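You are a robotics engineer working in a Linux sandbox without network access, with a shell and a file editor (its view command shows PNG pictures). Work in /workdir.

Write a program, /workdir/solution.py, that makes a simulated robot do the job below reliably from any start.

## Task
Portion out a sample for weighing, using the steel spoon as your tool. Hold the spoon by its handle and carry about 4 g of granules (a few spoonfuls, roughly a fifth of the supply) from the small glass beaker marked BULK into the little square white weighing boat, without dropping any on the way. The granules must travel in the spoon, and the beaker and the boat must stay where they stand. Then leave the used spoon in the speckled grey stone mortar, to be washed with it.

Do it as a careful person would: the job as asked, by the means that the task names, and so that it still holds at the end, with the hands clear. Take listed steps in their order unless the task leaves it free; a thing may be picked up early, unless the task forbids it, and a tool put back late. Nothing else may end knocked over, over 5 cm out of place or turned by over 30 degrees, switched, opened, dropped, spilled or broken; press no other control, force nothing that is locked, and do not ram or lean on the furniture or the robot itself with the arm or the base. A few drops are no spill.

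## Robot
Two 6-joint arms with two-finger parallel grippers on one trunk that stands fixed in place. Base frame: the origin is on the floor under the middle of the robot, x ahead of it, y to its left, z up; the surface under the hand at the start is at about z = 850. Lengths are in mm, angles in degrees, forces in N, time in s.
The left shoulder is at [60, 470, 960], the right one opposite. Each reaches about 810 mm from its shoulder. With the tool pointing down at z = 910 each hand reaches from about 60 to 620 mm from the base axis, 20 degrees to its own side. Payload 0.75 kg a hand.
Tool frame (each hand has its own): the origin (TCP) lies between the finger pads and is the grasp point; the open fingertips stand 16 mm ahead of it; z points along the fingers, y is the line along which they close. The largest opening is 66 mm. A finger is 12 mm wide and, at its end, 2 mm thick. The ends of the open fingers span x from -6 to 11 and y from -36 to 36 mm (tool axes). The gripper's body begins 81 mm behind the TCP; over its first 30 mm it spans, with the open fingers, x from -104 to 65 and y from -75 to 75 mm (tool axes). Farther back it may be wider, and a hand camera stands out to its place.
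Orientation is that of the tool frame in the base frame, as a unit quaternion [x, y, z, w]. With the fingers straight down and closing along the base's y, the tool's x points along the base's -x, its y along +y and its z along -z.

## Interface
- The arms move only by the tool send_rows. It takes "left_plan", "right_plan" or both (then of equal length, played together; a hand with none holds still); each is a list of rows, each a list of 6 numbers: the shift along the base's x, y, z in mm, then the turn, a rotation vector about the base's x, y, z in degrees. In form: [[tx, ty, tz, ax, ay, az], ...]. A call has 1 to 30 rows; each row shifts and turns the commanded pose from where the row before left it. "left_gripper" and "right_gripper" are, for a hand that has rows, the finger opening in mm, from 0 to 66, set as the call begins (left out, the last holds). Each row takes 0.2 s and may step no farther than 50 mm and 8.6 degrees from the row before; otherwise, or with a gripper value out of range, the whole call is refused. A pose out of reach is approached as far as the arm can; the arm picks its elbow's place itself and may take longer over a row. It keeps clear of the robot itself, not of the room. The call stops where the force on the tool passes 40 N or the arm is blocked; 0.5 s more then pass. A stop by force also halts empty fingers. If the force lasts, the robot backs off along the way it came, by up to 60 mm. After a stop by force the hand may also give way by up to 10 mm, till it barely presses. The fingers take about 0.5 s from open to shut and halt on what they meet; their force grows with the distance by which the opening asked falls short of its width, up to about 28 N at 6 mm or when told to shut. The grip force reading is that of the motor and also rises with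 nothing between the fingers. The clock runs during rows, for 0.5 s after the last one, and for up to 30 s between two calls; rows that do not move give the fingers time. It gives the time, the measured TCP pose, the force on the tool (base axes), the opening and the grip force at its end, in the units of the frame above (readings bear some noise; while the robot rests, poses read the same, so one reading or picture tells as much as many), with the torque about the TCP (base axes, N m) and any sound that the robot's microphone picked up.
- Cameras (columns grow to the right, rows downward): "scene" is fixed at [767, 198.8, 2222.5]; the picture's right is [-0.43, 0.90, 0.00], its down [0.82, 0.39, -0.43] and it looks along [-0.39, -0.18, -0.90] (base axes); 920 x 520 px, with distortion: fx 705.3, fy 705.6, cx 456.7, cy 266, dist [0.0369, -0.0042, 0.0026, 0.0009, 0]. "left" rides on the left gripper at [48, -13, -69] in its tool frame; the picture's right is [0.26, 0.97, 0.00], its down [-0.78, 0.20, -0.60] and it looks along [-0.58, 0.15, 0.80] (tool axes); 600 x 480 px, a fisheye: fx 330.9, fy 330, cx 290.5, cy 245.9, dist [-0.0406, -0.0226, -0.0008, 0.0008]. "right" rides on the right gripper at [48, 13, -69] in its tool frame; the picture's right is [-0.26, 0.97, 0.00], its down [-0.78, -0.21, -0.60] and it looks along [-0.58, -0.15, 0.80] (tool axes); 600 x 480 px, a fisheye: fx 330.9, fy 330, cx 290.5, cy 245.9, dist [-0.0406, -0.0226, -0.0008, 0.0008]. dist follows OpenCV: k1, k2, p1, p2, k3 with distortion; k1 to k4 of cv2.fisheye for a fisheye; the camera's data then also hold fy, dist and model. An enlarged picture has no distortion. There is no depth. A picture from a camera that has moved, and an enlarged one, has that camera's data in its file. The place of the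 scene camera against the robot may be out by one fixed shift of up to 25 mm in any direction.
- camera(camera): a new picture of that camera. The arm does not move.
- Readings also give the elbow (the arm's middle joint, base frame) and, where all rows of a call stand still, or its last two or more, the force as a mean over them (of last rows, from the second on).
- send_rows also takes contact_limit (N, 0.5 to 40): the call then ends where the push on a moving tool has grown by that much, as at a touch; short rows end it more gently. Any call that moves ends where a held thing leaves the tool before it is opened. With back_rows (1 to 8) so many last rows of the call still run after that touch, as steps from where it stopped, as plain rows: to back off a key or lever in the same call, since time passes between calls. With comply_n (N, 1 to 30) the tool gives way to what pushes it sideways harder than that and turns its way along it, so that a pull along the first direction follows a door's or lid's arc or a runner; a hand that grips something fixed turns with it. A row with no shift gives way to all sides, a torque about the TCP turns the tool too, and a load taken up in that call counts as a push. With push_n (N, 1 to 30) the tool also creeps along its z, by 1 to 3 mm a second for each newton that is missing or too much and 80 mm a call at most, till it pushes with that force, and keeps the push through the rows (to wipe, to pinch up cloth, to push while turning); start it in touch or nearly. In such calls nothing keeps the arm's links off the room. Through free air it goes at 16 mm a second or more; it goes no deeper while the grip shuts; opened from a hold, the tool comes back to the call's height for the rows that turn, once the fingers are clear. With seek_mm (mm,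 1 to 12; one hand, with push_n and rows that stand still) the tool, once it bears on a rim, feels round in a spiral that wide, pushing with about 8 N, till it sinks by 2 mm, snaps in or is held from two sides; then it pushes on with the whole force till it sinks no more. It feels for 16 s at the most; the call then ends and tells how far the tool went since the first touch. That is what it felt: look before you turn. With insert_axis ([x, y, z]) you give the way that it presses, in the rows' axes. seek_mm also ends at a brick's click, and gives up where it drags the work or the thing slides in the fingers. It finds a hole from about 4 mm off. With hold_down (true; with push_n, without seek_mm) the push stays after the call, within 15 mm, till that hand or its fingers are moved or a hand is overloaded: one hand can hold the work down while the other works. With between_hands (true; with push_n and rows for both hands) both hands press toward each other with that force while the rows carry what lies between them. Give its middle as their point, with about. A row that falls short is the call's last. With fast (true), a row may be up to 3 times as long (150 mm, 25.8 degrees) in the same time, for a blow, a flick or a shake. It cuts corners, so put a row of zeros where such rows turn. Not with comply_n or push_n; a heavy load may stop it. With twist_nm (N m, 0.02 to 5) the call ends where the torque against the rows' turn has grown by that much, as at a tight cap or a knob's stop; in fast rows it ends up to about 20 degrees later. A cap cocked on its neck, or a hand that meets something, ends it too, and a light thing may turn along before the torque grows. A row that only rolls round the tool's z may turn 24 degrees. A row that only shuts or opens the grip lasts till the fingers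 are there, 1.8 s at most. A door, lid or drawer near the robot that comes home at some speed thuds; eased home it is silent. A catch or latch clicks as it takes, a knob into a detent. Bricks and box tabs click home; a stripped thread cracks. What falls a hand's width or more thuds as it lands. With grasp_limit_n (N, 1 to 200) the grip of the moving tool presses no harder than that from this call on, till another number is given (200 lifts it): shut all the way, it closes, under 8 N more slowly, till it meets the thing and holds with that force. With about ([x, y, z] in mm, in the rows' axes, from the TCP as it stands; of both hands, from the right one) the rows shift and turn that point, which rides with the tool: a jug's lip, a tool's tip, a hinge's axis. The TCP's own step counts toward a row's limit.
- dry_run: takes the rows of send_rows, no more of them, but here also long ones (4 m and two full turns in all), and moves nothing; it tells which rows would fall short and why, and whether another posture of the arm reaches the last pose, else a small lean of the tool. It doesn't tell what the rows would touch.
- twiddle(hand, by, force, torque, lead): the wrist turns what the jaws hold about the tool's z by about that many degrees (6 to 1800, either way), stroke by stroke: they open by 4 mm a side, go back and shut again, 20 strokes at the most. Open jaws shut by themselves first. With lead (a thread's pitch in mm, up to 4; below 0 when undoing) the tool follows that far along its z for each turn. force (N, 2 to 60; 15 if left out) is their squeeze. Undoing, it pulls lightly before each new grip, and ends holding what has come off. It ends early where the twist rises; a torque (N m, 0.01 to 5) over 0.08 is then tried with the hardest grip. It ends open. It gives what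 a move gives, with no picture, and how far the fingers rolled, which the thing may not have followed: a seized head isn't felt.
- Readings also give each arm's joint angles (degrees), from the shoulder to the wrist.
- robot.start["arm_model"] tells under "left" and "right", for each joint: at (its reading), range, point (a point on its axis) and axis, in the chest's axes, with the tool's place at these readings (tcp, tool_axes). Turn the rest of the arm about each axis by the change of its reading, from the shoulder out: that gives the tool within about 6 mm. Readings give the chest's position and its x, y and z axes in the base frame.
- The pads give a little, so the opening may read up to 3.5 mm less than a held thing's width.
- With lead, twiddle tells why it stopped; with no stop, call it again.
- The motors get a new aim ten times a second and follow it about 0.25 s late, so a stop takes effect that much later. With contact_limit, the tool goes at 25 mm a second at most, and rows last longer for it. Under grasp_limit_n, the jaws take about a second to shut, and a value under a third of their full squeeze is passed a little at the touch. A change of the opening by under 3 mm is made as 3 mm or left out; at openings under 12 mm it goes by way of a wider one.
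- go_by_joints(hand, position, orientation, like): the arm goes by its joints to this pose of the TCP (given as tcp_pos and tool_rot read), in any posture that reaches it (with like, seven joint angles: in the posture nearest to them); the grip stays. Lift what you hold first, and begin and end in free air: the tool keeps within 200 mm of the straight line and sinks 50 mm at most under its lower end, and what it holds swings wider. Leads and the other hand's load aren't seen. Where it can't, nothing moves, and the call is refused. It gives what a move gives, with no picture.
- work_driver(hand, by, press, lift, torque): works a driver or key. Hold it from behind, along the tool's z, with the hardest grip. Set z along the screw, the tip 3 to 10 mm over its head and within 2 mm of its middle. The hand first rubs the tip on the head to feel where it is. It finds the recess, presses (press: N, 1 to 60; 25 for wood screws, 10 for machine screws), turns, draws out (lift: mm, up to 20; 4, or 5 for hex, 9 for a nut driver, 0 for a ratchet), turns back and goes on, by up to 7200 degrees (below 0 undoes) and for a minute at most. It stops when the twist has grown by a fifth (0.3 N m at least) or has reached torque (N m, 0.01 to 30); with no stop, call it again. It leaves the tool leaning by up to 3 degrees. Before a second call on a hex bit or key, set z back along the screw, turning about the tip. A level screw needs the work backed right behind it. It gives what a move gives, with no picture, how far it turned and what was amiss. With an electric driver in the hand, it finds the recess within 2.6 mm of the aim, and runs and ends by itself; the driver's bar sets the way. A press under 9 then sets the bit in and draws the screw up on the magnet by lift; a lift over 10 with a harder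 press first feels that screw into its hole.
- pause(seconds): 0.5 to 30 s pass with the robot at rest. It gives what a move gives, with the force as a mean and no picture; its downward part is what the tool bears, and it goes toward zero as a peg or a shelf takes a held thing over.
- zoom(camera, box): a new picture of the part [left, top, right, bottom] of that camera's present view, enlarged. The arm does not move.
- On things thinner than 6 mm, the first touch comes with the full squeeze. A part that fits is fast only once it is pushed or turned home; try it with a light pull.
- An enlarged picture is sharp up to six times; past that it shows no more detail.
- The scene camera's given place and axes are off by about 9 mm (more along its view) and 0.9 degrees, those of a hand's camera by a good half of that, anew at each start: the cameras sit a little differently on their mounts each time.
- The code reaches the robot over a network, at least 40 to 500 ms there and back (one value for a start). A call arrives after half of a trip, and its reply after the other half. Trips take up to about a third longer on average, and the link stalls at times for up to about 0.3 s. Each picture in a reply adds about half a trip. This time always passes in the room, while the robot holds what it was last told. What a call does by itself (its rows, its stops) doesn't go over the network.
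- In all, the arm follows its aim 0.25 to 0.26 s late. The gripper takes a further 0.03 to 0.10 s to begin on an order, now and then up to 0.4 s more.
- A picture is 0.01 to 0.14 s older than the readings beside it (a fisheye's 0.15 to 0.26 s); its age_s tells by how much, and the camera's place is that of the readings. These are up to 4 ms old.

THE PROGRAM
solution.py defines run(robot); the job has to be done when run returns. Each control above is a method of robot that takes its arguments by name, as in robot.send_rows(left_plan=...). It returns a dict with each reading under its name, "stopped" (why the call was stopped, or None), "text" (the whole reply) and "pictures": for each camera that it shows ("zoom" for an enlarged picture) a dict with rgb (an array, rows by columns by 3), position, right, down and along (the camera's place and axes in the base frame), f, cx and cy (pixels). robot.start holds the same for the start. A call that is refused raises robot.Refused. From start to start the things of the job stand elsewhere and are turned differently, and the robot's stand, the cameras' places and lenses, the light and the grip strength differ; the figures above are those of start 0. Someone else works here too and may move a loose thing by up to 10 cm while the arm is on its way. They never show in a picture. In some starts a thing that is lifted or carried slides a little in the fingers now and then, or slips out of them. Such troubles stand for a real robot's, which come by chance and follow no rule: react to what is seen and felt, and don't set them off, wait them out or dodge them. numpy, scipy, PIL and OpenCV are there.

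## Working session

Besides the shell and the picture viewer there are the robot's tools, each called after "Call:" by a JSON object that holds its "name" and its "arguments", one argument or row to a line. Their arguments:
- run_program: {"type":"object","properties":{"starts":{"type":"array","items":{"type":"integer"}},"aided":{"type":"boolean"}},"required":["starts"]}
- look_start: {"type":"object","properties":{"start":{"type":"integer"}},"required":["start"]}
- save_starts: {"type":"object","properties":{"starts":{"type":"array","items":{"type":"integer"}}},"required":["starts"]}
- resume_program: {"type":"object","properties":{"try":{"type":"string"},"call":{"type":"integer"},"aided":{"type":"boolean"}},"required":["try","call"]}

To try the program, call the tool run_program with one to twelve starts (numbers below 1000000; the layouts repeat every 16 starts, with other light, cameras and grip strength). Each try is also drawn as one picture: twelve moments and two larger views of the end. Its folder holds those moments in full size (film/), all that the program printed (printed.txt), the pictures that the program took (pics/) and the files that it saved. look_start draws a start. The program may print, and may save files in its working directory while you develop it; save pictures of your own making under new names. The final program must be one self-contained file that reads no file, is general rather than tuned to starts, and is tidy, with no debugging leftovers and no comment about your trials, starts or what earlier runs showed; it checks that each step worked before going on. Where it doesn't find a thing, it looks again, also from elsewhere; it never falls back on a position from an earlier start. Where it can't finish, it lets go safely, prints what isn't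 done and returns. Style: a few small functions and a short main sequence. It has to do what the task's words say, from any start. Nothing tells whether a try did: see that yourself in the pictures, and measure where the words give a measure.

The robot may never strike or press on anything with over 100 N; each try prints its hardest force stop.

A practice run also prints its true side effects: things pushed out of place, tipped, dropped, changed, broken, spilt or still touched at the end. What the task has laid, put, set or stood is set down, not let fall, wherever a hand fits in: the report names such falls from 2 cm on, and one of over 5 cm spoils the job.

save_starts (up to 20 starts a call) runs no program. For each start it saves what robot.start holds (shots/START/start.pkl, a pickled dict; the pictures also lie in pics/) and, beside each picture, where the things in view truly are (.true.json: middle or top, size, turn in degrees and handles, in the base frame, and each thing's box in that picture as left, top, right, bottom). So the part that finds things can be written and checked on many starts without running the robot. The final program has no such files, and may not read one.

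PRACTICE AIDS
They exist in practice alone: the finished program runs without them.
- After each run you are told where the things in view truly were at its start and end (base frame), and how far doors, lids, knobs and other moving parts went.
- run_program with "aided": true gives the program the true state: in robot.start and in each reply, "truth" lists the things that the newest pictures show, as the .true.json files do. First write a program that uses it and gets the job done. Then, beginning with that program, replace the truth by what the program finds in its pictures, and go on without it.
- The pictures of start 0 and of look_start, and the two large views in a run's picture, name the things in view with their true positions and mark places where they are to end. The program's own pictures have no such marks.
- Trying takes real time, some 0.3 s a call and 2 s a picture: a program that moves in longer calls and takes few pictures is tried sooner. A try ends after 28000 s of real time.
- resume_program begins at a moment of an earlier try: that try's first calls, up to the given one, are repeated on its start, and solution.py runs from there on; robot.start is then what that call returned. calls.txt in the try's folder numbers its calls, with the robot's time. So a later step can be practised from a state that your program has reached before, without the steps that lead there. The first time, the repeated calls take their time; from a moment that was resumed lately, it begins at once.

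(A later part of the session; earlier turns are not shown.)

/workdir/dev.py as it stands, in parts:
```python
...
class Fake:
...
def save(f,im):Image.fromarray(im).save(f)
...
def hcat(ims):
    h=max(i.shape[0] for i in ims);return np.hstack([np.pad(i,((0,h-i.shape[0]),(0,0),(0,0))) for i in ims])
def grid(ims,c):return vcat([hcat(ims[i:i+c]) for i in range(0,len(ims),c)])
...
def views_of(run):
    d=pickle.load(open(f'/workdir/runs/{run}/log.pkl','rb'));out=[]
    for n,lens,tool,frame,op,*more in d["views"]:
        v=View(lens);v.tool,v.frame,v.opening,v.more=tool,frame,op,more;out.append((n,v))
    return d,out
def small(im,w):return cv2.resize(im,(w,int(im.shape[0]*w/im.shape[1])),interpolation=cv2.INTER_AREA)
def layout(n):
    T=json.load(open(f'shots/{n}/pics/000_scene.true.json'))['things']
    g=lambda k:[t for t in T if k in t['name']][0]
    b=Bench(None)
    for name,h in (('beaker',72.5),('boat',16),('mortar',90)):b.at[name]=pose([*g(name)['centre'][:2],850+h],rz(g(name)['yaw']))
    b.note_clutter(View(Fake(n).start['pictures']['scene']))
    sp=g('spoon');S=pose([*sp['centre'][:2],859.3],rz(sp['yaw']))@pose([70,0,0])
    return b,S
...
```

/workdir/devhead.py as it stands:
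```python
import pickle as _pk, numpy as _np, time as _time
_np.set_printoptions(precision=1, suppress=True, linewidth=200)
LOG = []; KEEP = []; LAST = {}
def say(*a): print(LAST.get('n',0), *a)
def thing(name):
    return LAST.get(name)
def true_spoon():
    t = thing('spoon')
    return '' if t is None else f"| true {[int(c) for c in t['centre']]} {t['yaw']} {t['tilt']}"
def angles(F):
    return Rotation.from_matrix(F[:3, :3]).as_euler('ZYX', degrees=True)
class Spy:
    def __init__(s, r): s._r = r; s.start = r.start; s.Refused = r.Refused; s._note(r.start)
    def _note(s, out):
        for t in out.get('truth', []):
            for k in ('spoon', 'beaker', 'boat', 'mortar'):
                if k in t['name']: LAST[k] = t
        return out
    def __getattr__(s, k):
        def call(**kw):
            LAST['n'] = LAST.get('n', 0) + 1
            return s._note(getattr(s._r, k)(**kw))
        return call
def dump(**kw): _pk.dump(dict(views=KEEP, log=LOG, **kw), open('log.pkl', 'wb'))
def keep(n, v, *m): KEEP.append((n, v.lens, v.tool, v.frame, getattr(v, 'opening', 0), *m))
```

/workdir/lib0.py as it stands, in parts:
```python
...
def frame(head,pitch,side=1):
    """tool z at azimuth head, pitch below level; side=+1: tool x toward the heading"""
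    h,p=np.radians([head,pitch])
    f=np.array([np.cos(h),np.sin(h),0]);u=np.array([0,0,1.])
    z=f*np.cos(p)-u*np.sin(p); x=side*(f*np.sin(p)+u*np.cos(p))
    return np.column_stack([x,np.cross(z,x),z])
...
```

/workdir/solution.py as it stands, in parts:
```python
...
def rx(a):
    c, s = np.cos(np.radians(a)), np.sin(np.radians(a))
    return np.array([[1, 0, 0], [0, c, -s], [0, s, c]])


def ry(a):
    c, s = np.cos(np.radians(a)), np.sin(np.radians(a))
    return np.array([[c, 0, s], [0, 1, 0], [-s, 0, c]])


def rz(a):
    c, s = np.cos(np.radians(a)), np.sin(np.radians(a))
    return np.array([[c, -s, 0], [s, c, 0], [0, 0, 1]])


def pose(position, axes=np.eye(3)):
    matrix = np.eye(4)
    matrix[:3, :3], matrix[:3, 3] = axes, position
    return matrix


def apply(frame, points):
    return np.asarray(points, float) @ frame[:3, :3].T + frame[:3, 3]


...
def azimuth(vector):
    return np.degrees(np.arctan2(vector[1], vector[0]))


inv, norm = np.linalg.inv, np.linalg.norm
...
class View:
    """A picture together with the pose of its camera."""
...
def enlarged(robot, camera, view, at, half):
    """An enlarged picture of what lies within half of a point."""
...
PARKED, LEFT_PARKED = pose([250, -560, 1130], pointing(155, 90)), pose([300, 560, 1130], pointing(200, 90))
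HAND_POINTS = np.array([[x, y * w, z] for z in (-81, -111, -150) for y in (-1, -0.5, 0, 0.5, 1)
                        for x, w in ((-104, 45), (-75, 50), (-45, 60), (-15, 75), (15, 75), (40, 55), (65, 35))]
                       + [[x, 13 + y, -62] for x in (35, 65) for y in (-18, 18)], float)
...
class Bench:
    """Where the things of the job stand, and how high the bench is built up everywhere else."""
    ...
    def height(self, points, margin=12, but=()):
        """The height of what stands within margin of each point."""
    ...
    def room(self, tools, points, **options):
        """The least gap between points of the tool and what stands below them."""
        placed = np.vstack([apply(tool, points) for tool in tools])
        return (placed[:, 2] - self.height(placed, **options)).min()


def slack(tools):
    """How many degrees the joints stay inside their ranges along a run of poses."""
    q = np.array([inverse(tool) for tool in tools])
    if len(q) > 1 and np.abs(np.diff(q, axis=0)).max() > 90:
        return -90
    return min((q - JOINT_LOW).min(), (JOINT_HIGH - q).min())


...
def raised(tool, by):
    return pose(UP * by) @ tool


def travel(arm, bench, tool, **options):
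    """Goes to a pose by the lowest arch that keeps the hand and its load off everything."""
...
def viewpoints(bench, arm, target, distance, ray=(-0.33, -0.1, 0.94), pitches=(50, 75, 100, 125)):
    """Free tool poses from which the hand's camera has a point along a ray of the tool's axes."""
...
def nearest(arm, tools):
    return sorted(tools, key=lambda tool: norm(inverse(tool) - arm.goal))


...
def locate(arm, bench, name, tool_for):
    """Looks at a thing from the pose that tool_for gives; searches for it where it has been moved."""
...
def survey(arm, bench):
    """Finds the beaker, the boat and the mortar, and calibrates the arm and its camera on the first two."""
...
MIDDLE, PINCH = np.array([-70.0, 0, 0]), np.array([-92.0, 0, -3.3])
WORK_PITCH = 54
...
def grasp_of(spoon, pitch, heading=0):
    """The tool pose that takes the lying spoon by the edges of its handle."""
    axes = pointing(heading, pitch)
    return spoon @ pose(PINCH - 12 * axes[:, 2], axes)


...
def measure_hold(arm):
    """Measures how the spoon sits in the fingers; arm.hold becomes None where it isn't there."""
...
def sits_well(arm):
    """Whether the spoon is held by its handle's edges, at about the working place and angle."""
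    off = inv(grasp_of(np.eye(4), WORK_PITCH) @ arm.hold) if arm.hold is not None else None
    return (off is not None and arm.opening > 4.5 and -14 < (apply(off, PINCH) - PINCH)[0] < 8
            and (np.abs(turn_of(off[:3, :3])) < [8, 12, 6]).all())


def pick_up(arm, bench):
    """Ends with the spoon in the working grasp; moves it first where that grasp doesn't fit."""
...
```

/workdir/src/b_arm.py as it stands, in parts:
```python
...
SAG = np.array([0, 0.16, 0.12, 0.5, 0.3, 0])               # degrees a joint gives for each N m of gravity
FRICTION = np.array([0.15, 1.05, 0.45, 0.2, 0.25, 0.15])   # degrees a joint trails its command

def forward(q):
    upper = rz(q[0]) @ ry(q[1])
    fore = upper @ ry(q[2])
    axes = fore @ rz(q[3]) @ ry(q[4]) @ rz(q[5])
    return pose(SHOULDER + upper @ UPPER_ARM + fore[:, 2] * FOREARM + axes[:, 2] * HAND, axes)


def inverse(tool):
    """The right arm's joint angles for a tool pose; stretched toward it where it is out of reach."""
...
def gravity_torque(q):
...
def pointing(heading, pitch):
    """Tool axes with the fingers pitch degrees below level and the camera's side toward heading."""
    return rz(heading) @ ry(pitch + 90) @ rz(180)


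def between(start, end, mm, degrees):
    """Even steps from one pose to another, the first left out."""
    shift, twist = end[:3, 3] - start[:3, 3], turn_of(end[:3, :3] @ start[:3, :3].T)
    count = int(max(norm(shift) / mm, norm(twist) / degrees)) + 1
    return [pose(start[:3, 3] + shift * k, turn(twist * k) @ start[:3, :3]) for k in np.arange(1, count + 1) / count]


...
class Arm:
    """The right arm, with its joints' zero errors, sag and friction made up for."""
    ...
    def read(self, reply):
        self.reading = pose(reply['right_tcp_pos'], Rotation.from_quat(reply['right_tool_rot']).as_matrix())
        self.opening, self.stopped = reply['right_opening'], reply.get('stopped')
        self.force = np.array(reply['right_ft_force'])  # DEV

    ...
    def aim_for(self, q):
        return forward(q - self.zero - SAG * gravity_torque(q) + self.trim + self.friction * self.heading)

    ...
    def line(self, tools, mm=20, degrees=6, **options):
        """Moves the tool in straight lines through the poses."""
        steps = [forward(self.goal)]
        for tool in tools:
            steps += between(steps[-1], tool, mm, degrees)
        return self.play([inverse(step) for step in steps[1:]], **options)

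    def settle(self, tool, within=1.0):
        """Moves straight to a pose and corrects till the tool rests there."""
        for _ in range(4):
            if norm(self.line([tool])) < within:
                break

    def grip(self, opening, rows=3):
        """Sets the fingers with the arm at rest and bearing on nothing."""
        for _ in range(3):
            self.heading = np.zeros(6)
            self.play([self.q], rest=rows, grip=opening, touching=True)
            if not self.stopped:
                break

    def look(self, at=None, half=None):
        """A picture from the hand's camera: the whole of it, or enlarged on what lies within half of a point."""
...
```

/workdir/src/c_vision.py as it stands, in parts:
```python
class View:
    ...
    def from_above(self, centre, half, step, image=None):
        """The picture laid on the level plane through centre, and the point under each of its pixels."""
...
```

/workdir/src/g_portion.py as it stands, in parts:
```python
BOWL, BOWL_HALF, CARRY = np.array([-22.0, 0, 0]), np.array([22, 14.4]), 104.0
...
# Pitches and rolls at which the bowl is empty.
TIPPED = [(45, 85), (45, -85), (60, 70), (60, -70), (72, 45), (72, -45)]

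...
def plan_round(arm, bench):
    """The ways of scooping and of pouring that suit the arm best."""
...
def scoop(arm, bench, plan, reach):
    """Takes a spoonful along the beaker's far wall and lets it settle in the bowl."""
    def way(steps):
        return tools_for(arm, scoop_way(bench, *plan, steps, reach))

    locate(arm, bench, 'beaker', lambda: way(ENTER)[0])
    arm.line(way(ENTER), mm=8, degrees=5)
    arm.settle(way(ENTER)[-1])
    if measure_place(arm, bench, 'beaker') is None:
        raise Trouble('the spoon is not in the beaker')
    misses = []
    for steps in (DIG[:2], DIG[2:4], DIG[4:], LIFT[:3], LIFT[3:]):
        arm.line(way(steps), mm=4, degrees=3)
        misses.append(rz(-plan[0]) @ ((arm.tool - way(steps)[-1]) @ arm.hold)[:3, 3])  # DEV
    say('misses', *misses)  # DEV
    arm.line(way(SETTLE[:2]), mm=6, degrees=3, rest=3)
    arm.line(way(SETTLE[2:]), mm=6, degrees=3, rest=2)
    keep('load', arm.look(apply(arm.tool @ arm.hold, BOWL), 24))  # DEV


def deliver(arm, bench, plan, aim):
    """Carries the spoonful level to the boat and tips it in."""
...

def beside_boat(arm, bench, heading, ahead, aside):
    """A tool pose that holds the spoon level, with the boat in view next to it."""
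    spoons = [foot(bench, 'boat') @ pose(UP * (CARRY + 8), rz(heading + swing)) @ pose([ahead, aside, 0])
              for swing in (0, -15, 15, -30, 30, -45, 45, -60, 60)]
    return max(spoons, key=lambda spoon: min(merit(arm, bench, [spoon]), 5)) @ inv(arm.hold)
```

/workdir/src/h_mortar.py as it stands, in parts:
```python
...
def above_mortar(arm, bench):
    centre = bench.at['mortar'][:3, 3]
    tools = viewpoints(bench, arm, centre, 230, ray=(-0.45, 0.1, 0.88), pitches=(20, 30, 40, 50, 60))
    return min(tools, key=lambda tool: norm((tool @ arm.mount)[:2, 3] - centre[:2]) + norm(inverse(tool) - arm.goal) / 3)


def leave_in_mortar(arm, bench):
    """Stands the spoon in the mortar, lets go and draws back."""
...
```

```bash
cd /workdir; python - <<'E'
import re
p='src/g_portion.py';s=open(p).read()
s=s.replace("TIPPED = [(45, 85), (45, -85), (60, 70), (60, -70), (72, 45), (72, -45)]","TIPPED = list(product((60, 70, 80), (90, -90)))")
i=s.index('def beside_boat')
s=s[:i].rstrip()+'\n'
s=s.replace("keep('load', arm.look(apply(arm.tool @ arm.hold, BOWL), 24))","keep('load', arm.look(apply(arm.tool @ arm.hold, BOWL), 40))")
open(p,'w').write(s)
p='src/h_mortar.py';s=open(p).read()
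s=s.replace("ray=(-0.45, 0.1, 0.88), pitches=(20, 30, 40, 50, 60))","ray=BESIDE_SPOON[0], pitches=(35, 45, 55, 65, 75))")
open(p,'w').write(s)
p='src/b_arm.py';s=open(p).read()
s=s.replace("FRICTION = np.array([0.15, 1.05, 0.45, 0.2, 0.25, 0.15])   # degrees a joint trails its command","""FRICTION = np.array([0.15, 0.5, 0.42, 0.2, 0.25, 0.15])    # degrees a joint trails its command
DRAG = np.array([0, 0.08, 0, 0, 0, 0])                     # and so many more for each N m""")
s=s.replace("        return forward(q - self.zero - SAG * gravity_torque(q) + self.trim + self.friction * self.heading)","""        load = gravity_torque(q)
        return forward(q - self.zero - SAG * load + self.trim + (self.friction + DRAG * np.abs(load)) * self.heading)""")
open(p,'w').write(s)
E
cat > src/g_weigh.py <<'E'


BESIDE_SPOON = [(-0.2, 0.22, 0.95), (-0.2, -0.42, 0.88)]


def boat_views(arm, bench):
    """Three pictures of the boat from places well apart, with their cameras in the boat's own frame."""
    views, eyes = [], []

    def next_place():
        tools = [tool for ray in BESIDE_SPOON
                 for tool in viewpoints(bench, arm, bench.at['boat'][:3, 3], 205, ray, (WORK_PITCH, 66))]
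        return max(nearest(arm, tools), key=lambda tool: min([75] + [norm((tool @ arm.mount)[:3, 3] - eye) for eye in eyes]))

    for _ in range(3):
        view = locate(arm, bench, 'boat', next_place)
        eyes.append(view.frame[:3, 3])
        view.frame = inv(bench.at['boat']) @ view.frame
        views.append(view)
        KEEP.pop(); keep('count', view)  # DEV
    return views
E
cat > devdump.py <<'E'
def scene_zoom(robot,bench,name,at,half):
    v=enlarged(robot,'scene',bench.ov,at,half);v.frame[:3,3]+=bench.shift;keep(name,v,at)
def dump_boat(robot,arm,bench):
    B=bench.at['boat'];best=[]
    for h in (0,90,180,270):
      for p in (40,50,60,75):
        g=B@pose([0,0,4],pointing(h,p));F=B@pose([0,0,0],rz(h));hold=inv(g)@F
        s=slack([g,raised(g,90)]);r=bench.room([g],HAND_POINTS)
        if s>0 and r>0:best.append((min(s,r,10)+p/100,g,F,hold))
    _,g,F,hold=max(best,key=lambda b:b[0])
    travel(arm,bench,raised(g,50),grip=66);arm.settle(raised(g,22));arm.line([g],mm=4,touching=True)
    arm.grip(52,5);arm.line([raised(g,110)],mm=8)
    spots=[np.array([x,y,bench.z]) for x in (330,360,390,420) for y in range(-480,-100,30)]
    free=lambda s:max(m for m in range(0,125,10) if m==0 or bench.height(s[None],margin=m)[0]==bench.z)
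    at=max(spots,key=lambda s:free(s)-abs(s[1]+330)/30);best=[]
    for h in range(0,360,10):
        for p,r in ((100,0),(50,100),(50,-100),(75,90),(75,-90)):
            W=[pose(at+[0,70*(k-.65),70],rz(h)@ry(p*k)@rx(r*k)) for k in (0,.3,.45,.6,.8,1)];W[0]=raised(W[0],50)
            T=[w@inv(hold) for w in W];C=[s@inv(hold) for s in between(raised(F,110),W[0],20,8)]
            best.append((min(slack(T),slack(C+T[:1]),bench.room(T,HAND_POINTS),12)-abs(h-azimuth(F[:3,0])%360)/100,T,C))
    s,T,C=max(best,key=lambda b:b[0]);say('dump merit',s,at,free(at))
    arm.line(C,mm=12,degrees=4);arm.line(T,mm=3,degrees=2,rest=3)
    arm.line([pose([0,0,d])@T[-1] for d in (15,-10,15,-10,30)],mm=40)
    arm.line([raised(T[0],10)]+C[::-1]+[raised(g,20)]);arm.line([raised(g,2)],mm=4,touching=True);arm.grip(66);arm.line([raised(g,110)])
    tools=nearest(arm,viewpoints(bench,arm,at,300,ray=(-.25,-.1,.95),pitches=(65,80)))
    for t in (tools[0],tools[3]):
        travel(arm,bench,t,rest=2);keep('table',arm.look(at,85),at)
    keep('tablewide',arm.look(),at)
E
cat > exp14.py <<'E'
AIMS=[(0,0,0),(-5,6,0),(-5,-6,0),(5,6,0),(5,-6,0),(0,0,0)]
def run(robot):
    robot=Spy(robot);arm=Arm(robot);bench=Bench(robot)
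    try:
        survey(arm,bench);bench.ov=View(robot.start['pictures']['scene']);bench.ov.frame[:3,3]+=bench.shift
        boat_views(arm,bench)
        for k in range(4):
            if not sits_well(arm):pick_up(arm,bench)
            sc,po=plan_round(arm,bench)
            scoop(arm,bench,sc,23)
            deliver(arm,bench,po,np.array(AIMS[k]))
            boat_views(arm,bench)
            measure_hold(arm)
        leave_in_mortar(arm,bench)
        travel(arm,bench,PARKED)
        scene_zoom(robot,bench,'smortar',bench.at['mortar'][:3,3],130)
        scene_zoom(robot,bench,'sall',(bench.at['boat']+bench.at['beaker'])[:3,3]/2,240)
        dump_boat(robot,arm,bench)
    except Trouble as e: print(e)
    dump(at=bench.at,z=bench.z)
E
cat devhead.py src/*.py devdump.py exp14.py > solution.py
cat > t9.py <<'E'
exec(open('dev.py').read())
for n in range(16):
    b,S=layout(n);arm=Arm(Fake(n));arm.goal=inverse(PARKED)
    for dip in (-6,4):
      arm.hold=inv(grasp_of(np.eye(4),54))@pose(PINCH,ry(dip))@pose(-PINCH)
      plan_round(arm,b)
    print('   ',n,[len(viewpoints(b,arm,b.at['boat'][:3,3],205,r,(54,66))) for r in BESIDE_SPOON],((above_mortar(arm,b)@arm.mount)-b.at['mortar'])[:3,3])
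E
python t9.py
```

```text
0 plan (320, 0) (0, 0, 80, 90) [16.22 16.19 17.16] 77 90
0 plan (90, 0) (80, 0, 80, -90) [15.95 15.88 16.31] 63 70
    0 [23, 22] [-26.31 -98.2  206.31]
0 plan (130, 0) (120, 0, 80, -90) [15.86 16.13 16.5 ] 42 57
0 plan (130, 0) (120, 0, 80, -90) [15.85 15.93 16.41] 21 63
    1 [22, 17] [-50.83 -88.05 206.31]
0 plan (110, 0) (110, 0, 80, -90) [15.89 16.11 16.88] 60 88
0 plan (110, 0) (110, 0, 80, -90) [16.26 15.97 16.8 ] 52 77
    2 [20, 20] [-26.31 -98.2  206.31]
0 plan (140, 0) (100, 0, 80, -90) [16.45 16.54 16.86] 44 60
0 plan (110, 0) (110, 0, 80, -90) [15.85 16.06 16.59] 46 78
    3 [17, 13] [ -50.83 -122.53  187.89]
0 plan (130, -20) (100, 0, 60, -90) [14.98 15.95 16.3 ] 55 56
0 plan (120, -20) (110, 0, 80, -90) [14.84 15.78 16.  ] 30 44
    4 [13, 13] [ -17.39 -131.52  187.89]
0 plan (300, 0) (300, 0, 60, 90) [16.18 16.08 16.09] 68 132
0 plan (90, 0) (90, 0, 80, -90) [16.03 16.36 16.79] 70 147
    5 [37, 27] [-50.83 -88.05 206.31]
0 plan (120, 0) (110, 0, 80, -90) [16.09 16.23 16.95] 57 102
0 plan (110, 0) (110, 0, 80, -90) [15.97 15.94 17.17] 38 113
    6 [27, 16] [-50.83 -50.88 218.46]
0 plan (120, 0) (120, 0, 80, -90) [16.12 16.36 17.14] 53 54
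0 plan (100, 0) (100, 0, 80, -90) [15.78 16.14 16.7 ] 40 27
    7 [29, 24] [  0.04 -71.92 218.46]
0 plan (140, -20) (120, 0, 80, -90) [13.55 16.01 16.45] 24 89
0 plan (140, -20) (100, 0, 80, -90) [10.58 16.68 16.49] 13 73
    8 [19, 17] [ -17.39 -131.52  187.89]
0 plan (150, -40) (110, 0, 80, -90) [11.58 16.39 16.93] 22 53
0 plan (140, -20) (120, 0, 80, -90) [ 8.76 15.76 16.53] 10 63
    9 [29, 27] [-26.31 -98.2  206.31]
0 plan (120, -20) (100, -30, 80, -90) [14.48 14.36 17.17] 42 66
0 plan (110, 0) (100, 0, 80, -90) [15.87 16.18 17.2 ] 47 101
    10 [16, 14] [ -50.83 -122.53  187.89]
0 plan (100, 0) (100, 0, 80, -90) [16.21 16.25 17.25] 73 94
0 plan (80, 0) (80, 0, 80, -90) [16.01 14.41 16.36] 48 115
    11 [30, 29] [-50.83 -88.05 206.31]
0 plan (100, 0) (100, 0, 80, -90) [16.19 16.62 17.06] 72 90
0 plan (110, 0) (110, 0, 80, -90) [16.7  15.84 17.15] 51 73
    12 [14, 19] [-35.93 -62.31 218.46]
0 plan (310, 0) (10, 0, 80, 90) [16.48 16.5  16.92] 98 97
0 plan (130, 0) (130, -30, 80, -90) [15.86 14.36 16.39] 71 76
    13 [22, 24] [-50.83 -88.05 206.31]
0 plan (140, 0) (140, 30, 60, -90) [16.36 13.88 16.18] 50 74
0 plan (110, 0) (110, 0, 80, -90) [15.86 15.95 17.23] 48 85
    14 [17, 16] [-18.58 -69.48 218.46]
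0 plan (120, 0) (90, 0, 60, -90) [16.06 16.01 16.41] 55 55
0 plan (100, 0) (100, 0, 70, -90) [15.78 15.92 16.18] 48 46
    15 [13, 12] [-26.31 -98.2  206.31]
```

Call:
{"name": "run_program", "arguments": {
  "starts": [4,8,9,13],
  "aided": true
}}

```text
start 4: the program ran to its end; ended at 418 s after 200 calls; force stops 1, the hardest at 40 N; side effects: scoop is still touched; picture: runs/026_start4/film.png
truly, at the start (base frame, mm): sampling spoon middle [353.0, -270.0, 857.0], turned -111.0 degrees; beaker middle [398.0, -120.0, 886.0], turned 49.0 degrees; weighing boat middle [431.0, 67.0, 858.0], turned 102.0 degrees; mortar middle [353.0, 249.0, 895.0], turned 60.0 degrees; granulate jar cap middle [548.0, -350.0, 927.0], turned -96.0 degrees; granulate jar middle [548.0, -350.0, 891.0], turned -96.0 degrees
truly, at the end (base frame, mm): sampling spoon middle [362.0, 115.0, 946.0], turned 14.0 degrees; beaker middle [392.0, -111.0, 886.0], turned 41.0 degrees; weighing boat middle [431.0, 66.0, 858.0], turned 102.0 degrees; mortar middle [353.0, 249.0, 895.0], turned 60.0 degrees; blister pouch middle [579.0, 670.0, 854.0], turned -96.0 degrees; funnel middle [728.0, 104.0, 912.0], turned -90.0 degrees; bench towel middle [371.0, 848.0, 851.0], its own corners [[250.0, 999.0, 852.0], [259.0, 701.0, 852.0], [482.0, 702.0, 851.0], [474.0, 998.0, 851.0]], 100% lying open; test sieve middle [728.0, -66.0, 867.0], turned -90.0 degrees; blister pouch middle [579.0, 780.0, 854.0], turned -91.0 degrees
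truly, parts that move: prep bench fourth drawer slides from 0 (shut) to 380 (open) mm: 0 at the start, 0 to 0 on the way, 0 at the end
nch [ 2.   1.7 13.7] [-0.1  0.1 -0.8] mid [357.9  19.  931.7] [-14.9   0.   -1. ] | true [367, 14, 933] -15.0 2
106 plan (120, -20) (110, 0, 80, -90) [14.7 15.8 16. ] 28 44
109 beaker [-1.4  2.2 -0. ] 0.72 [397.0, -117.0, 886.0]
115 beaker [ 0.1  0.8 -0.1] 0.95 [397.0, -117.0, 886.0]
120 misses [ 0.7 -0.2  0.4] [-0.5  0.2 -2.6] [ 1.   1.7 -0.7] [-0.8 -0.8 -0.1] [-1.3 -1.8  0.3]
125 held 1 0.79 open 6.2 pinch [ 1.9  1.7 13.5] [-0.   0.2 -0.4] mid [431.6  25.3 949.3] [109.9   0.4   0.4] | true [442, 19, 952] 110.0 3
126 boat [ 0.1 -0.4 -0. ] 0.86 [431.0, 67.0, 858.0]
133 boat [0.9 0.1 0.1] 0.99 [431.0, 67.0, 858.0]
135 boat [-1.4 -0.5  0. ] 0.99 [431.0, 67.0, 858.0]
138 boat [ 0.5  0.9 -0.1] 0.97 [431.0, 67.0, 858.0]
139 held 1 0.94 open 6.2 pinch [ 1.8  1.8 13.3] [-0.   0.6 -0.7] mid [356.7  19.9 933.6] [-14.9   0.4  -0.7] | true [366, 15, 935] -15.0 2
139 plan (120, -20) (110, 0, 80, -90) [14.7 15.8 16. ] 27 45
142 beaker [-1.5  2.1 -0. ] 0.73 [395.0, -115.0, 886.0]
148 beaker [-1.   0.5 -0. ] 0.94 [395.0, -115.0, 886.0]
153 misses [-0.   1.   0.8] [1.2 0.  0.7] [0.3 0.5 0.3] [ 0.  -0.3 -0.5] [-1.  -0.6  0. ]
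158 held 1 0.79 open 6.2 pinch [ 1.7  1.8 13.4] [-0.   0.6 -0.2] mid [432.5  13.1 947.2] [110.1   0.    0.5] | true [443, 7, 949] 110.0 2
159 boat [ 0.  -0.4  0. ] 0.77 [431.0, 67.0, 858.0]
166 boat [ 0.7 -0.   0.1] 0.99 [431.0, 66.0, 858.0]
168 boat [-0.9 -1.1 -0.1] 1.0 [431.0, 66.0, 858.0]
170 boat [ 1.4 -0.   0.1] 0.96 [431.0, 66.0, 858.0]
171 held 1 0.92 open 6.2 pinch [ 1.4  1.8 13.3] [-0.   0.6  1.1] mid [349.8  56.  957.2] [75.1 12.4  1. ] | true [360, 50, 959] 75.0 13
171 plan (140, 0) (110, 0, 80, -90) [15.8 15.9 16.1] 24 54
173 beaker [ 0.  2. -0.] 0.78 [394.0, -113.0, 886.0]
178 beaker [-1.   0.8 -0. ] 0.89 [394.0, -113.0, 886.0]
183 misses [-0.3 -0.6  0.1] [-1.   0.1 -0.6] [ 0.2 -0.7 -0.2] [-0.7  0.   0.8] [-1.4  0.3 -0.5]
188 held 1 0.82 open 6.2 pinch [ 1.5  1.8 13.5] [-0.1  0.8  0.2] mid [443.4  24.9 949.1] [109.8  -0.   -1.2] | true [454, 18, 951] 110.0 0
189 boat [-1.1  0.6 -0.1] 0.88 [431.0, 66.0, 858.0]
196 boat [ 1.2 -0.2  0.1] 0.99 [431.0, 66.0, 858.0]
198 boat [-1.5 -0.6 -0.1] 0.97 [431.0, 66.0, 858.0]
200 STOP stopped in row 29 (right hand): the force on the tool passed its limit at 40 N (the readings are from after the stop); the commanded pose is now the measured one
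stopped in row 29 (right hand): the force on the tool passed its limit at 40 N (the readings are from after the stop); the commanded pose is now the measured one

start 8: the program ran to its end; ended at 464 s after 227 calls; force stops 0; side effects: spilled 5 ml or g; something was spilt; picture: runs/026_start8/film.png
truly, at the start (base frame, mm): sampling spoon middle [341.0, -200.0, 857.0], turned 107.0 degrees; beaker middle [447.0, -77.0, 886.0], turned -154.0 degrees; weighing boat middle [321.0, 52.0, 858.0], turned -70.0 degrees; mortar middle [323.0, 266.0, 895.0], turned 101.0 degrees
truly, at the end (base frame, mm): sampling spoon middle [331.0, 236.0, 924.0], turned 101.0 degrees; beaker middle [442.0, -72.0, 886.0], turned -158.0 degrees; weighing boat middle [322.0, 51.0, 858.0], turned -71.0 degrees; mortar middle [323.0, 266.0, 895.0], turned 101.0 degrees; granulate jar cap middle [548.0, -400.0, 927.0], turned -96.0 degrees; granulate jar middle [548.0, -400.0, 891.0], turned -96.0 degrees; bench towel middle [371.0, 798.0, 851.0], its own corners [[250.0, 949.0, 852.0], [258.0, 651.0, 852.0], [482.0, 652.0, 851.0], [473.0, 949.0, 851.0]], 100% lying open; blister pouch middle [578.0, 620.0, 854.0], turned -96.0 degrees; release card middle [518.0, -620.0, 851.0], turned -86.0 degrees; prep bench fourth drawer middle [444.0, -160.0, 692.0], slid to 0.0 (shut 0.0, open 380.0)
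truly, parts that move: prep bench fourth drawer slides from 0 (shut) to 380 (open) mm: 0 at the start, 0 to 0 on the way, 0 at the end; prep bench third top drawer slides from 0 (shut) to 380 (open) mm: 0 at the start, 0 to 0 on the way, 0 at the end; prep bench fifth drawer slides from 0 (shut) to 380 (open) mm: 0 at the start, 0 to 0 on the way, 0 at the end
eaker [ 1.  -0.4  0.4] 0.73 [446.0, -76.0, 886.0]
103 beaker [-2.2  2.  -0. ] 0.84 [446.0, -76.0, 886.0]
108 misses [1.4 0.4 0.6] [ 0.2  2.9 -0.9] [-0.8  0.8 -1.5] [ 0.2 -0.7 -1.4] [-0.6  1.  -1.3]
113 held 1 0.84 open 6.1 pinch [ 0.3 -1.8 12.9] [-0.2 -1.4  0.8] mid [329.1  -2.3 951.3] [100.2  -0.3  -0.3] | true [327, 0, 951] 100.0 2
114 boat [0.8 1.  0. ] 0.83 [321.0, 52.0, 858.0]
121 boat [0.2 0.8 0.2] 1.0 [321.0, 52.0, 858.0]
123 boat [-1.  -1.5 -0.3] 0.95 [321.0, 52.0, 858.0]
125 boat [-0.  -0.3 -0. ] 0.99 [321.0, 52.0, 858.0]
126 held 1 0.9 open 6.1 pinch [ 0.4 -1.7 13.1] [-0.  -1.2  0.6] mid [400.5  38.4 950.6] [104.7  10.9   0.8] | true [398, 41, 951] 105.0 13
126 plan (140, -20) (100, 0, 80, -90) [13.7 16.5 16.5] 24 93
128 beaker [ 0.6 -0.8  0.1] 0.75 [444.0, -74.0, 886.0]
134 beaker [-1.8  2.   0. ] 0.85 [444.0, -74.0, 886.0]
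139 misses [ 1.  -3.2  2.5] [-2.   0.5 -1.4] [-0.3  1.  -0.1] [ 0.9 -0.3  1.9] [-0.9 -1.2  1.6]
144 held 8 0.74 open 6.1 pinch [ 0.3 -1.7 13.2] [-0.1 -1.1  1.7] mid [329.8 -15.4 949.1] [100.1   0.1   1. ] | true [328, -13, 949] 100.0 2
145 boat [0.6 1.1 0.1] 0.77 [321.0, 52.0, 858.0]
152 boat [0.4 0.5 0.1] 0.99 [321.0, 52.0, 858.0]
154 boat [-1.1 -1.  -0.1] 1.0 [321.0, 52.0, 858.0]
156 boat [ 0.2 -0.7  0. ] 1.0 [321.0, 52.0, 858.0]
157 held 1 0.93 open 6.1 pinch [ 0.2 -1.6 13.2] [-0.1 -0.9  0.7] mid [400.3  38.5 951.2] [105.   11.1   0.6] | true [398, 41, 951] 105.0 13
157 plan (140, -20) (100, 0, 80, -90) [13.7 16.5 16.5] 24 93
159 beaker [ 1.  -0.9  0.1] 0.71 [443.0, -73.0, 886.0]
163 beaker [-1.8  2.  -0. ] 0.93 [443.0, -73.0, 886.0]
168 misses [-0.4 -1.5  2. ] [-0.1  4.  -4.5] [ 0.7  0.5 -0.6] [-0.8 -1.1  1.2] [-0.9 -1.1  0.2]
173 held 8 0.7 open 6.1 pinch [ 0.3 -1.7 13.1] [-0.1 -0.6  1. ] mid [339.1  -2.2 952.7] [100.    0.4   0.1] | true [337, 0, 952] 100.0 2
174 boat [0.7 1.  0. ] 0.85 [321.0, 52.0, 858.0]
181 boat [1.  0.6 0.2] 1.0 [321.0, 52.0, 858.0]
183 boat [-0.9 -1.2 -0. ] 0.99 [321.0, 52.0, 858.0]
185 boat [-0.4 -0.8  0. ] 0.99 [321.0, 52.0, 858.0]
186 held 1 0.91 open 6.1 pinch [ 0.2 -1.7 13.2] [-0.1 -0.6  0.4] mid [402.2  36.7 952.8] [104.8  11.6   0.4] | true [400, 39, 953] 105.0 13
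188 mortar [ 2.9 -1.7  0.9] 0.8 [323.0, 266.0, 895.0]
188 mortar way 84 (90, 64, -120, 0) [85.1 22.2 10.5]
195 inside [-1.9  1.4  1.9] | true [324, 239, 938] 88.0 103
196 open | true [332, 235, 924] 102.0 47
198 left | true [331, 236, 924] 101.0 48 [323.0, 266.0, 895.0]
210 dump merit 10.193218337498982 [ 330.  -330.   849.1] 120

start 9: the program ran to its end; ended at 403 s after 201 calls; force stops 1, the hardest at 40 N; side effects: scoop is still touched; picture: runs/026_start9/film.png
truly, at the start (base frame, mm): sampling spoon middle [476.0, -339.0, 857.0], turned 146.0 degrees; beaker middle [440.0, -68.0, 886.0], turned -62.0 degrees; weighing boat middle [284.0, -41.0, 858.0], turned 152.0 degrees; mortar middle [325.0, 215.0, 895.0], turned -122.0 degrees; granulate jar cap middle [548.0, -450.0, 927.0], turned -96.0 degrees; granulate jar middle [548.0, -450.0, 891.0], turned -96.0 degrees
truly, at the end (base frame, mm): sampling spoon middle [303.0, 151.0, 1009.0], turned 112.0 degrees; beaker middle [431.0, -59.0, 886.0], turned -62.0 degrees; weighing boat middle [284.0, -41.0, 858.0], turned 152.0 degrees; mortar middle [325.0, 215.0, 895.0], turned -122.0 degrees; bench towel middle [371.0, 748.0, 851.0], its own corners [[250.0, 899.0, 852.0], [258.0, 601.0, 852.0], [482.0, 602.0, 851.0], [473.0, 899.0, 851.0]], 100% lying open; blister pouch middle [578.0, 570.0, 854.0], turned -96.0 degrees; blister pouch middle [578.0, 680.0, 854.0], turned -91.0 degrees; funnel middle [728.0, 110.0, 912.0], turned -90.0 degrees; blister pouch middle [578.0, 790.0, 854.0], turned -86.0 degrees
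truly, parts that move: prep bench fourth drawer slides from 0 (shut) to 380 (open) mm: 0 at the start, 0 to 0 on the way, 0 at the end; prep bench third top drawer slides from 0 (shut) to 380 (open) mm: 0 at the start, 0 to 0 on the way, 0 at the end
  0.3  0.8] [-1.3  0.1 -1. ] [1.3 0.6 1.8] [ 0.7 -1.1  1. ] [-0.5 -1.2  0.9]
125 held 2 0.76 open 6.1 pinch [ 0.1  0.8 11.9] [-0.7 -0.4  1.5] mid [310.8 -85.6 952. ] [120.1   0.2  -0.5] | true [307, -85, 951] 121.0 2
126 boat [0.1 1.4 0. ] 0.82 [284.0, -41.0, 858.0]
133 boat [0.4 0.8 0.1] 1.0 [284.0, -41.0, 858.0]
135 boat [-0.7 -1.5 -0.1] 1.0 [284.0, -41.0, 858.0]
137 boat [ 0.1 -0.7 -0.1] 1.0 [284.0, -41.0, 858.0]
138 held 1 0.91 open 5.8 pinch [ 0.1  0.8 12.1] [-0.7 -0.4  2.8] mid [353.4  -8.8 950. ] [134.3  11.7   2.3] | true [350, -7, 948] 135.0 13
138 plan (140, -20) (120, 0, 80, -90) [14.5 14.6 16.6] 13 78
140 beaker [-2.   1.6  0. ] 0.74 [435.0, -63.0, 886.0]
144 beaker [-0.8  0.8 -0. ] 0.96 [435.0, -63.0, 886.0]
149 misses [ 0.8  0.1 -0.8] [-0.3 -0.9  2.1] [-0.3  0.1  0.1] [0.3 0.5 0. ] [-1.5 -0.4 -1.2]
154 held 2 0.76 open 5.8 pinch [ 0.2  0.9 11.9] [-0.6  0.1  1.8] mid [308.5 -96.9 951.9] [119.9   0.3  -0.9] | true [305, -96, 950] 120.0 1
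155 boat [ 0.3  1.6 -0.1] 0.79 [284.0, -41.0, 858.0]
162 boat [0.2 0.5 0.1] 0.99 [284.0, -41.0, 858.0]
164 boat [-0.7 -1.2 -0. ] 1.0 [284.0, -41.0, 858.0]
166 boat [ 0.4 -0.7 -0.1] 0.97 [284.0, -41.0, 858.0]
167 held 1 0.92 open 5.8 pinch [-0.1  0.9 11.9] [-0.6 -0.3  2.2] mid [354.6 -10.2 948.8] [134.3  11.7   2. ] | true [350, -9, 947] 135.0 13
167 plan (140, -20) (120, 0, 80, -90) [14.4 15.  16.6] 17 78
169 beaker [-1.1  1.3  0. ] 0.72 [433.0, -61.0, 886.0]
175 beaker [-0.7  0.6  0. ] 0.95 [433.0, -61.0, 886.0]
180 misses [-0.7 -0.1  2.7] [ 0.2  0.8 -1. ] [ 0.8  1.1 -0.5] [0.9 0.  0.4] [-0.8 -0.6 -0.2]
185 held 8 0.71 open 5.8 pinch [ 0.   0.9 12. ] [-0.5  0.2  2.7] mid [320.6 -84.4 951.5] [120.    0.3   0.5] | true [317, -84, 950] 120.0 2
186 boat [0.2 1.3 0.1] 0.79 [284.0, -41.0, 858.0]
193 boat [0.2 0.6 0.2] 1.0 [284.0, -41.0, 858.0]
195 boat [-0.8 -1.4 -0.1] 1.0 [284.0, -41.0, 858.0]
197 boat [ 0.5 -0.5 -0.1] 0.99 [284.0, -41.0, 858.0]
198 held 1 0.92 open 5.8 pinch [-0.3  0.9 12. ] [-0.5 -0.   3.4] mid [354.   -9.3 949.6] [134.2  12.1   2.9] | true [350, -8, 948] 135.0 14
200 mortar [ 7.8 -6.6  0.4] 0.69 [325.0, 215.0, 895.0]
200 mortar way 227 (100, 64, -90, 0) [85.3 22.4 15.2]
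201 STOP stopped in row 9 (right hand): the force on the tool passed its limit at 40 N (the readings are from after the stop); the commanded pose is now the measured one
stopped in row 9 (right hand): the force on the tool passed its limit at 40 N (the readings are from after the stop); the commanded pose is now the measured one

start 13: the program ran to its end; ended at 491 s after 242 calls; force stops 0; side effects: spilled 4 ml or g; something was spilt; picture: runs/026_start13/film.png
truly, at the start (base frame, mm): sampling spoon middle [314.0, -372.0, 857.0], turned -4.0 degrees; beaker middle [385.0, -235.0, 886.0], turned -160.0 degrees; weighing boat middle [348.0, -4.0, 858.0], turned -105.0 degrees; mortar middle [320.0, 231.0, 895.0], turned -139.0 degrees; bench towel middle [371.0, 698.0, 851.0], its own corners [[250.0, 849.0, 852.0], [259.0, 551.0, 852.0], [482.0, 552.0, 851.0], [474.0, 848.0, 851.0]], 100% lying open; blister pouch middle [579.0, 520.0, 854.0], turned -96.0 degrees; blister pouch middle [579.0, 630.0, 854.0], turned -91.0 degrees
truly, at the end (base frame, mm): sampling spoon middle [336.0, 197.0, 927.0], turned 118.0 degrees; beaker middle [382.0, -233.0, 886.0], turned -163.0 degrees; weighing boat middle [347.0, -4.0, 858.0], turned -105.0 degrees; mortar middle [320.0, 231.0, 895.0], turned -139.0 degrees; bench towel middle [371.0, 698.0, 851.0], its own corners [[250.0, 849.0, 852.0], [259.0, 551.0, 852.0], [482.0, 552.0, 851.0], [474.0, 848.0, 851.0]], 100% lying open; granulate jar cap middle [548.0, -500.0, 927.0], turned -96.0 degrees; granulate jar middle [548.0, -500.0, 891.0], turned -96.0 degrees; blister pouch middle [579.0, 520.0, 854.0], turned -96.0 degrees; blister pouch middle [579.0, 630.0, 854.0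], turned -91.0 degrees; blister pouch middle [579.0, 740.0, 854.0], turned -86.0 degrees; test sieve middle [668.0, -400.0, 867.0], turned -90.0 degrees; test sieve middle [668.0, -270.0, 867.0], turned -90.0 degrees
2  0.2 -0. ] 0.78 [385.0, -235.0, 886.0]
115 beaker [-1.   2.2  0.6] 0.91 [385.0, -235.0, 886.0]
120 misses [1.1 1.2 3. ] [1.  1.  0.2] [ 0.5 -1.3 -1.5] [ 1.5 -0.2  0.1] [0.4 0.1 0.3]
125 held 1 0.85 open 5.9 pinch [ 1.   1.5 14.2] [-0.5 -0.5  0.4] mid [278.7   8.1 948.3] [10.4  1.1 -0.6] | true [282, 0, 951] 9.0 2
126 boat [ 1.8 -1.7 -0. ] 0.74 [348.0, -4.0, 858.0]
133 boat [ 0.1 -0.3 -0. ] 0.96 [348.0, -4.0, 858.0]
135 boat [-1.4  0.4 -0.1] 0.99 [348.0, -4.0, 858.0]
138 boat [-0.4  1.3 -0.1] 0.96 [348.0, -4.0, 858.0]
139 held 1 0.9 open 6.2 pinch [ 0.6  1.6 14.1] [-0.3 -0.7  1.6] mid [360.7 -59.6 955.7] [164.6  11.4   2.1] | true [368, -71, 957] 163.0 12
139 plan (130, 0) (130, -30, 80, -90) [16.1 14.4 16.6] 78 63
141 beaker [ 0.6  0.1 -0. ] 0.69 [384.0, -234.0, 886.0]
147 beaker [ 1.4 -0.2 -0. ] 0.95 [384.0, -234.0, 886.0]
152 misses [ 0.2 -1.1  3.4] [-1.7  0.2 -0.4] [-0.9  0.5 -1. ] [-0.8  1.9 -0.5] [ 0.8 -0.7 -0.5]
157 held 1 0.82 open 6.2 pinch [ 0.5  1.6 14. ] [-0.2 -0.8  1.2] mid [371.7 -41.9 951.2] [130.   -0.4  -0.1] | true [378, -55, 952] 129.0 1
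158 boat [0.2 0.4 0. ] 0.81 [348.0, -4.0, 858.0]
165 boat [-0.1  0.3  0. ] 0.96 [348.0, -4.0, 858.0]
167 boat [-0.5 -1.2  0. ] 0.99 [348.0, -4.0, 858.0]
169 boat [ 1.7 -0.1 -0. ] 0.94 [348.0, -4.0, 858.0]
170 held 1 0.88 open 5.9 pinch [ 0.5  1.6 13.7] [-0.4 -0.4  2.5] mid [282.3 -27.7 956.4] [89.7 11.7  2. ] | true [288, -38, 959] 89.0 12
170 plan (130, 0) (130, -30, 80, -90) [16.1 14.4 16.6] 81 65
172 beaker [-2.9  1.1 -0. ] 0.74 [382.0, -233.0, 886.0]
178 beaker [ 1.7 -1.2 -0. ] 0.95 [382.0, -233.0, 886.0]
183 misses [-0.1 -0.7  2.1] [ 0.2 -0.1  0.7] [-0.   0.5 -2.2] [0.4 0.4 0.5] [-0.2  0.8 -0.3]
188 held 2 0.76 open 5.9 pinch [ 0.8  1.6 13.8] [-0.5 -0.1  1.7] mid [379.  -32.2 952. ] [130.1  -0.1  -0.4] | true [386, -45, 952] 129.0 1
189 boat [-1.3  0.8  0. ] 0.81 [348.0, -4.0, 858.0]
196 boat [ 0.1 -0.  -0.1] 0.96 [348.0, -4.0, 858.0]
198 boat [-0.9 -0.6  0.1] 1.0 [348.0, -4.0, 858.0]
200 boat [ 2.1 -0.2 -0.1] 0.96 [348.0, -4.0, 858.0]
201 held 1 0.88 open 5.9 pinch [ 0.5  1.6 13.6] [-0.5 -0.1  2.4] mid [274.7 -11.9 957.2] [74.5 12.   2.3] | true [280, -22, 960] 73.0 13
203 mortar [-7.1 -1.9 -0. ] 0.89 [320.0, 231.0, 895.0]
203 mortar way 191 (110, 64, -90, 0) [85.3 22.4 14.5]
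210 inside [-0.7 -0.1  0.5] | true [330, 200, 938] 109.0 90
211 open | true [336, 197, 927] 118.0 53
213 left | true [336, 197, 927] 118.0 53 [320.0, 231.0, 895.0]
226 dump merit 10.733813210215576 [ 330.  -390.   849.9] 120
```

```bash
cd /workdir; tail -3 runs/026_start4/calls.txt | cut -c1-600; tail -2 runs/026_start9/calls.txt | cut -c1-600; ls runs/026_start4/film; python -c "
exec(open('dev.py').read())
import glob
ims=[small(np.array(Image.open(sorted(glob.glob(f'runs/026_start{s}/film/*'))[-1]).convert('RGB')),620) for s in (4,9)]
save('v/a.png',hcat(ims))
for s in (4,9):
  d,V=views_of(f'026_start{s}')
  for l in d['log'][-3:]:print(s,l['q'],forward(l['q'])[:3,3])
"
```

```text
198 404.2 s zoom
199 411.0 s send_rows
200 417.5 s send_rows
200 399.0 s zoom
201 403.2 s send_rows
00_0s.png
01_17s.png
02_48s.png
03_71s.png
04_95s.png
05_112s.png
06_148s.png
07_180s.png
08_232s.png
09_287s.png
10_358s.png
11_418s.png
4 [ 38.96  46.78  44.09  35.45  78.13 104.55] [453.77  -5.87 957.64]
4 [ 45.82  39.48  50.11  23.    84.36 104.77] [392.93 -15.96 973.07]
4 [ 38.99  45.52  49.55  30.89  63.88 120.55] [490.6   -2.94 940.1 ]
9 [37.75 19.56 92.09 39.32 59.42 94.59] [373.46 -89.54 951.01]
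9 [46.1  37.9  54.66 23.87 86.91 90.04] [371.83 -29.56 964.05]
9 [ 62.42  45.59  25.41  23.    82.33 139.74] [ 280.45  119.02 1061.48]
```

View /workdir/runs/026_start9/film.png

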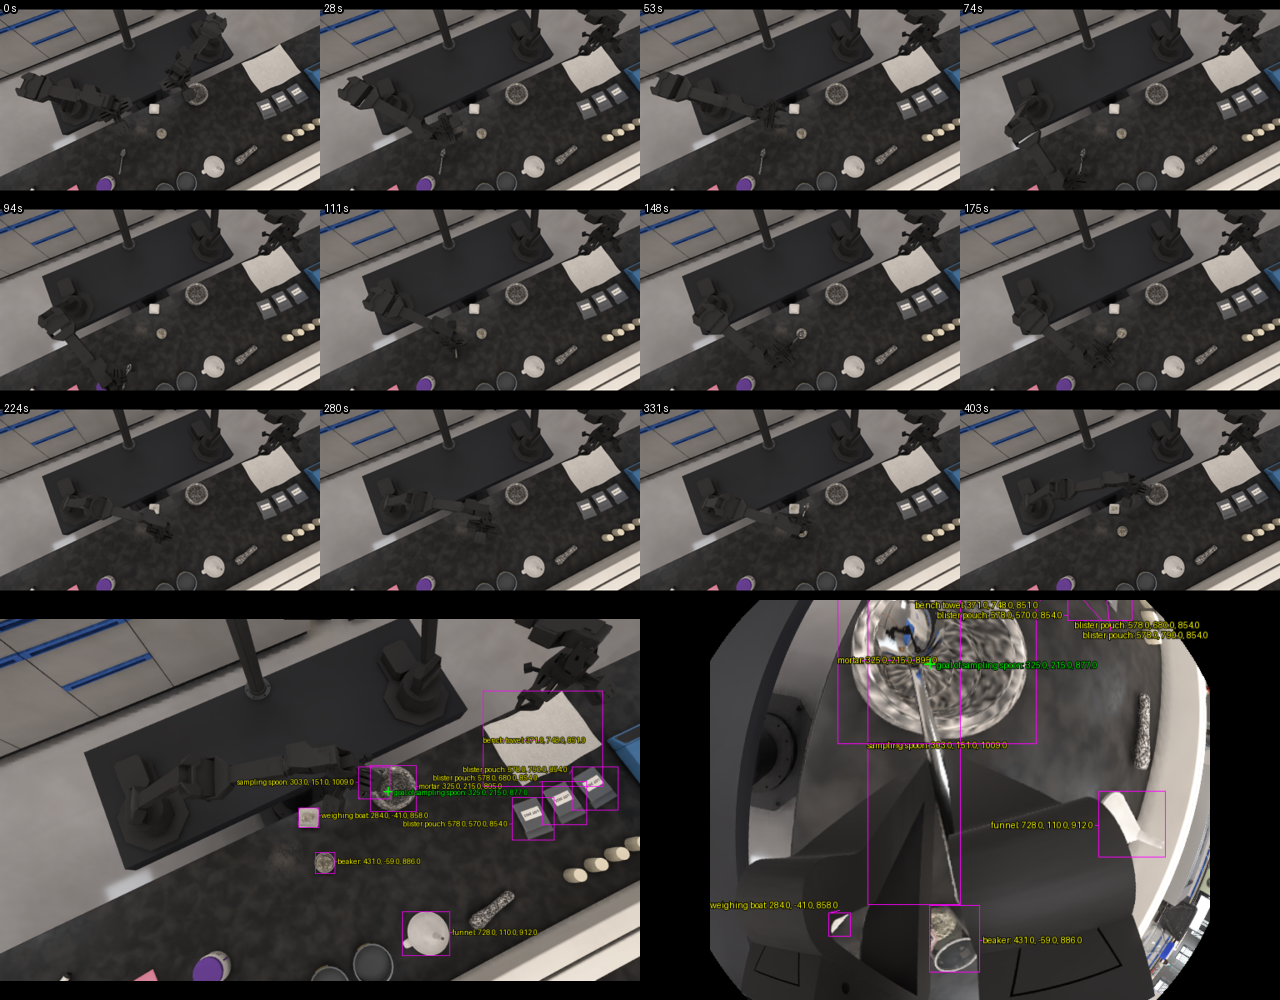

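```bash
cd /workdir; python -c "
exec(open('dev.py').read())
ims=[]
for s in (4,8,9,13):
  d,V=views_of(f'026_start{s}')
  C=[v for n,v in V if n=='count'];print(s,len(C),[v.frame[:3,3].round() for v in C[-3:]])
  for v in (C[0],C[3],C[6],C[9],C[-2],C[-1]):ims.append(v.from_above(np.array([0,0,-13.]),36,.33,v.rgb)[0])
save('v/a.png',grid(ims,6))
ims=[]
for s in (8,13):
  d,V=views_of(f'026_start{s}')
  ims+=[small(v.rgb,420) for n,v in V if n.startswith('table')]
save('v/b.png',grid(ims,3))
"
```

```text
4 14 [array([-63., -15., 197.]), array([-37., -54., 197.]), array([ 69., -89., 167.])]
8 15 [array([-52., -80., 180.]), array([  33., -111.,  170.]), array([ 86., -45., 184.])]
9 15 [array([-67., -66., 184.]), array([  10., -111.,  172.]), array([ 73., -56., 184.])]
13 15 [array([-55., -27., 193.]), array([   7., -113.,  169.]), array([-41.,  50., 194.])]
```

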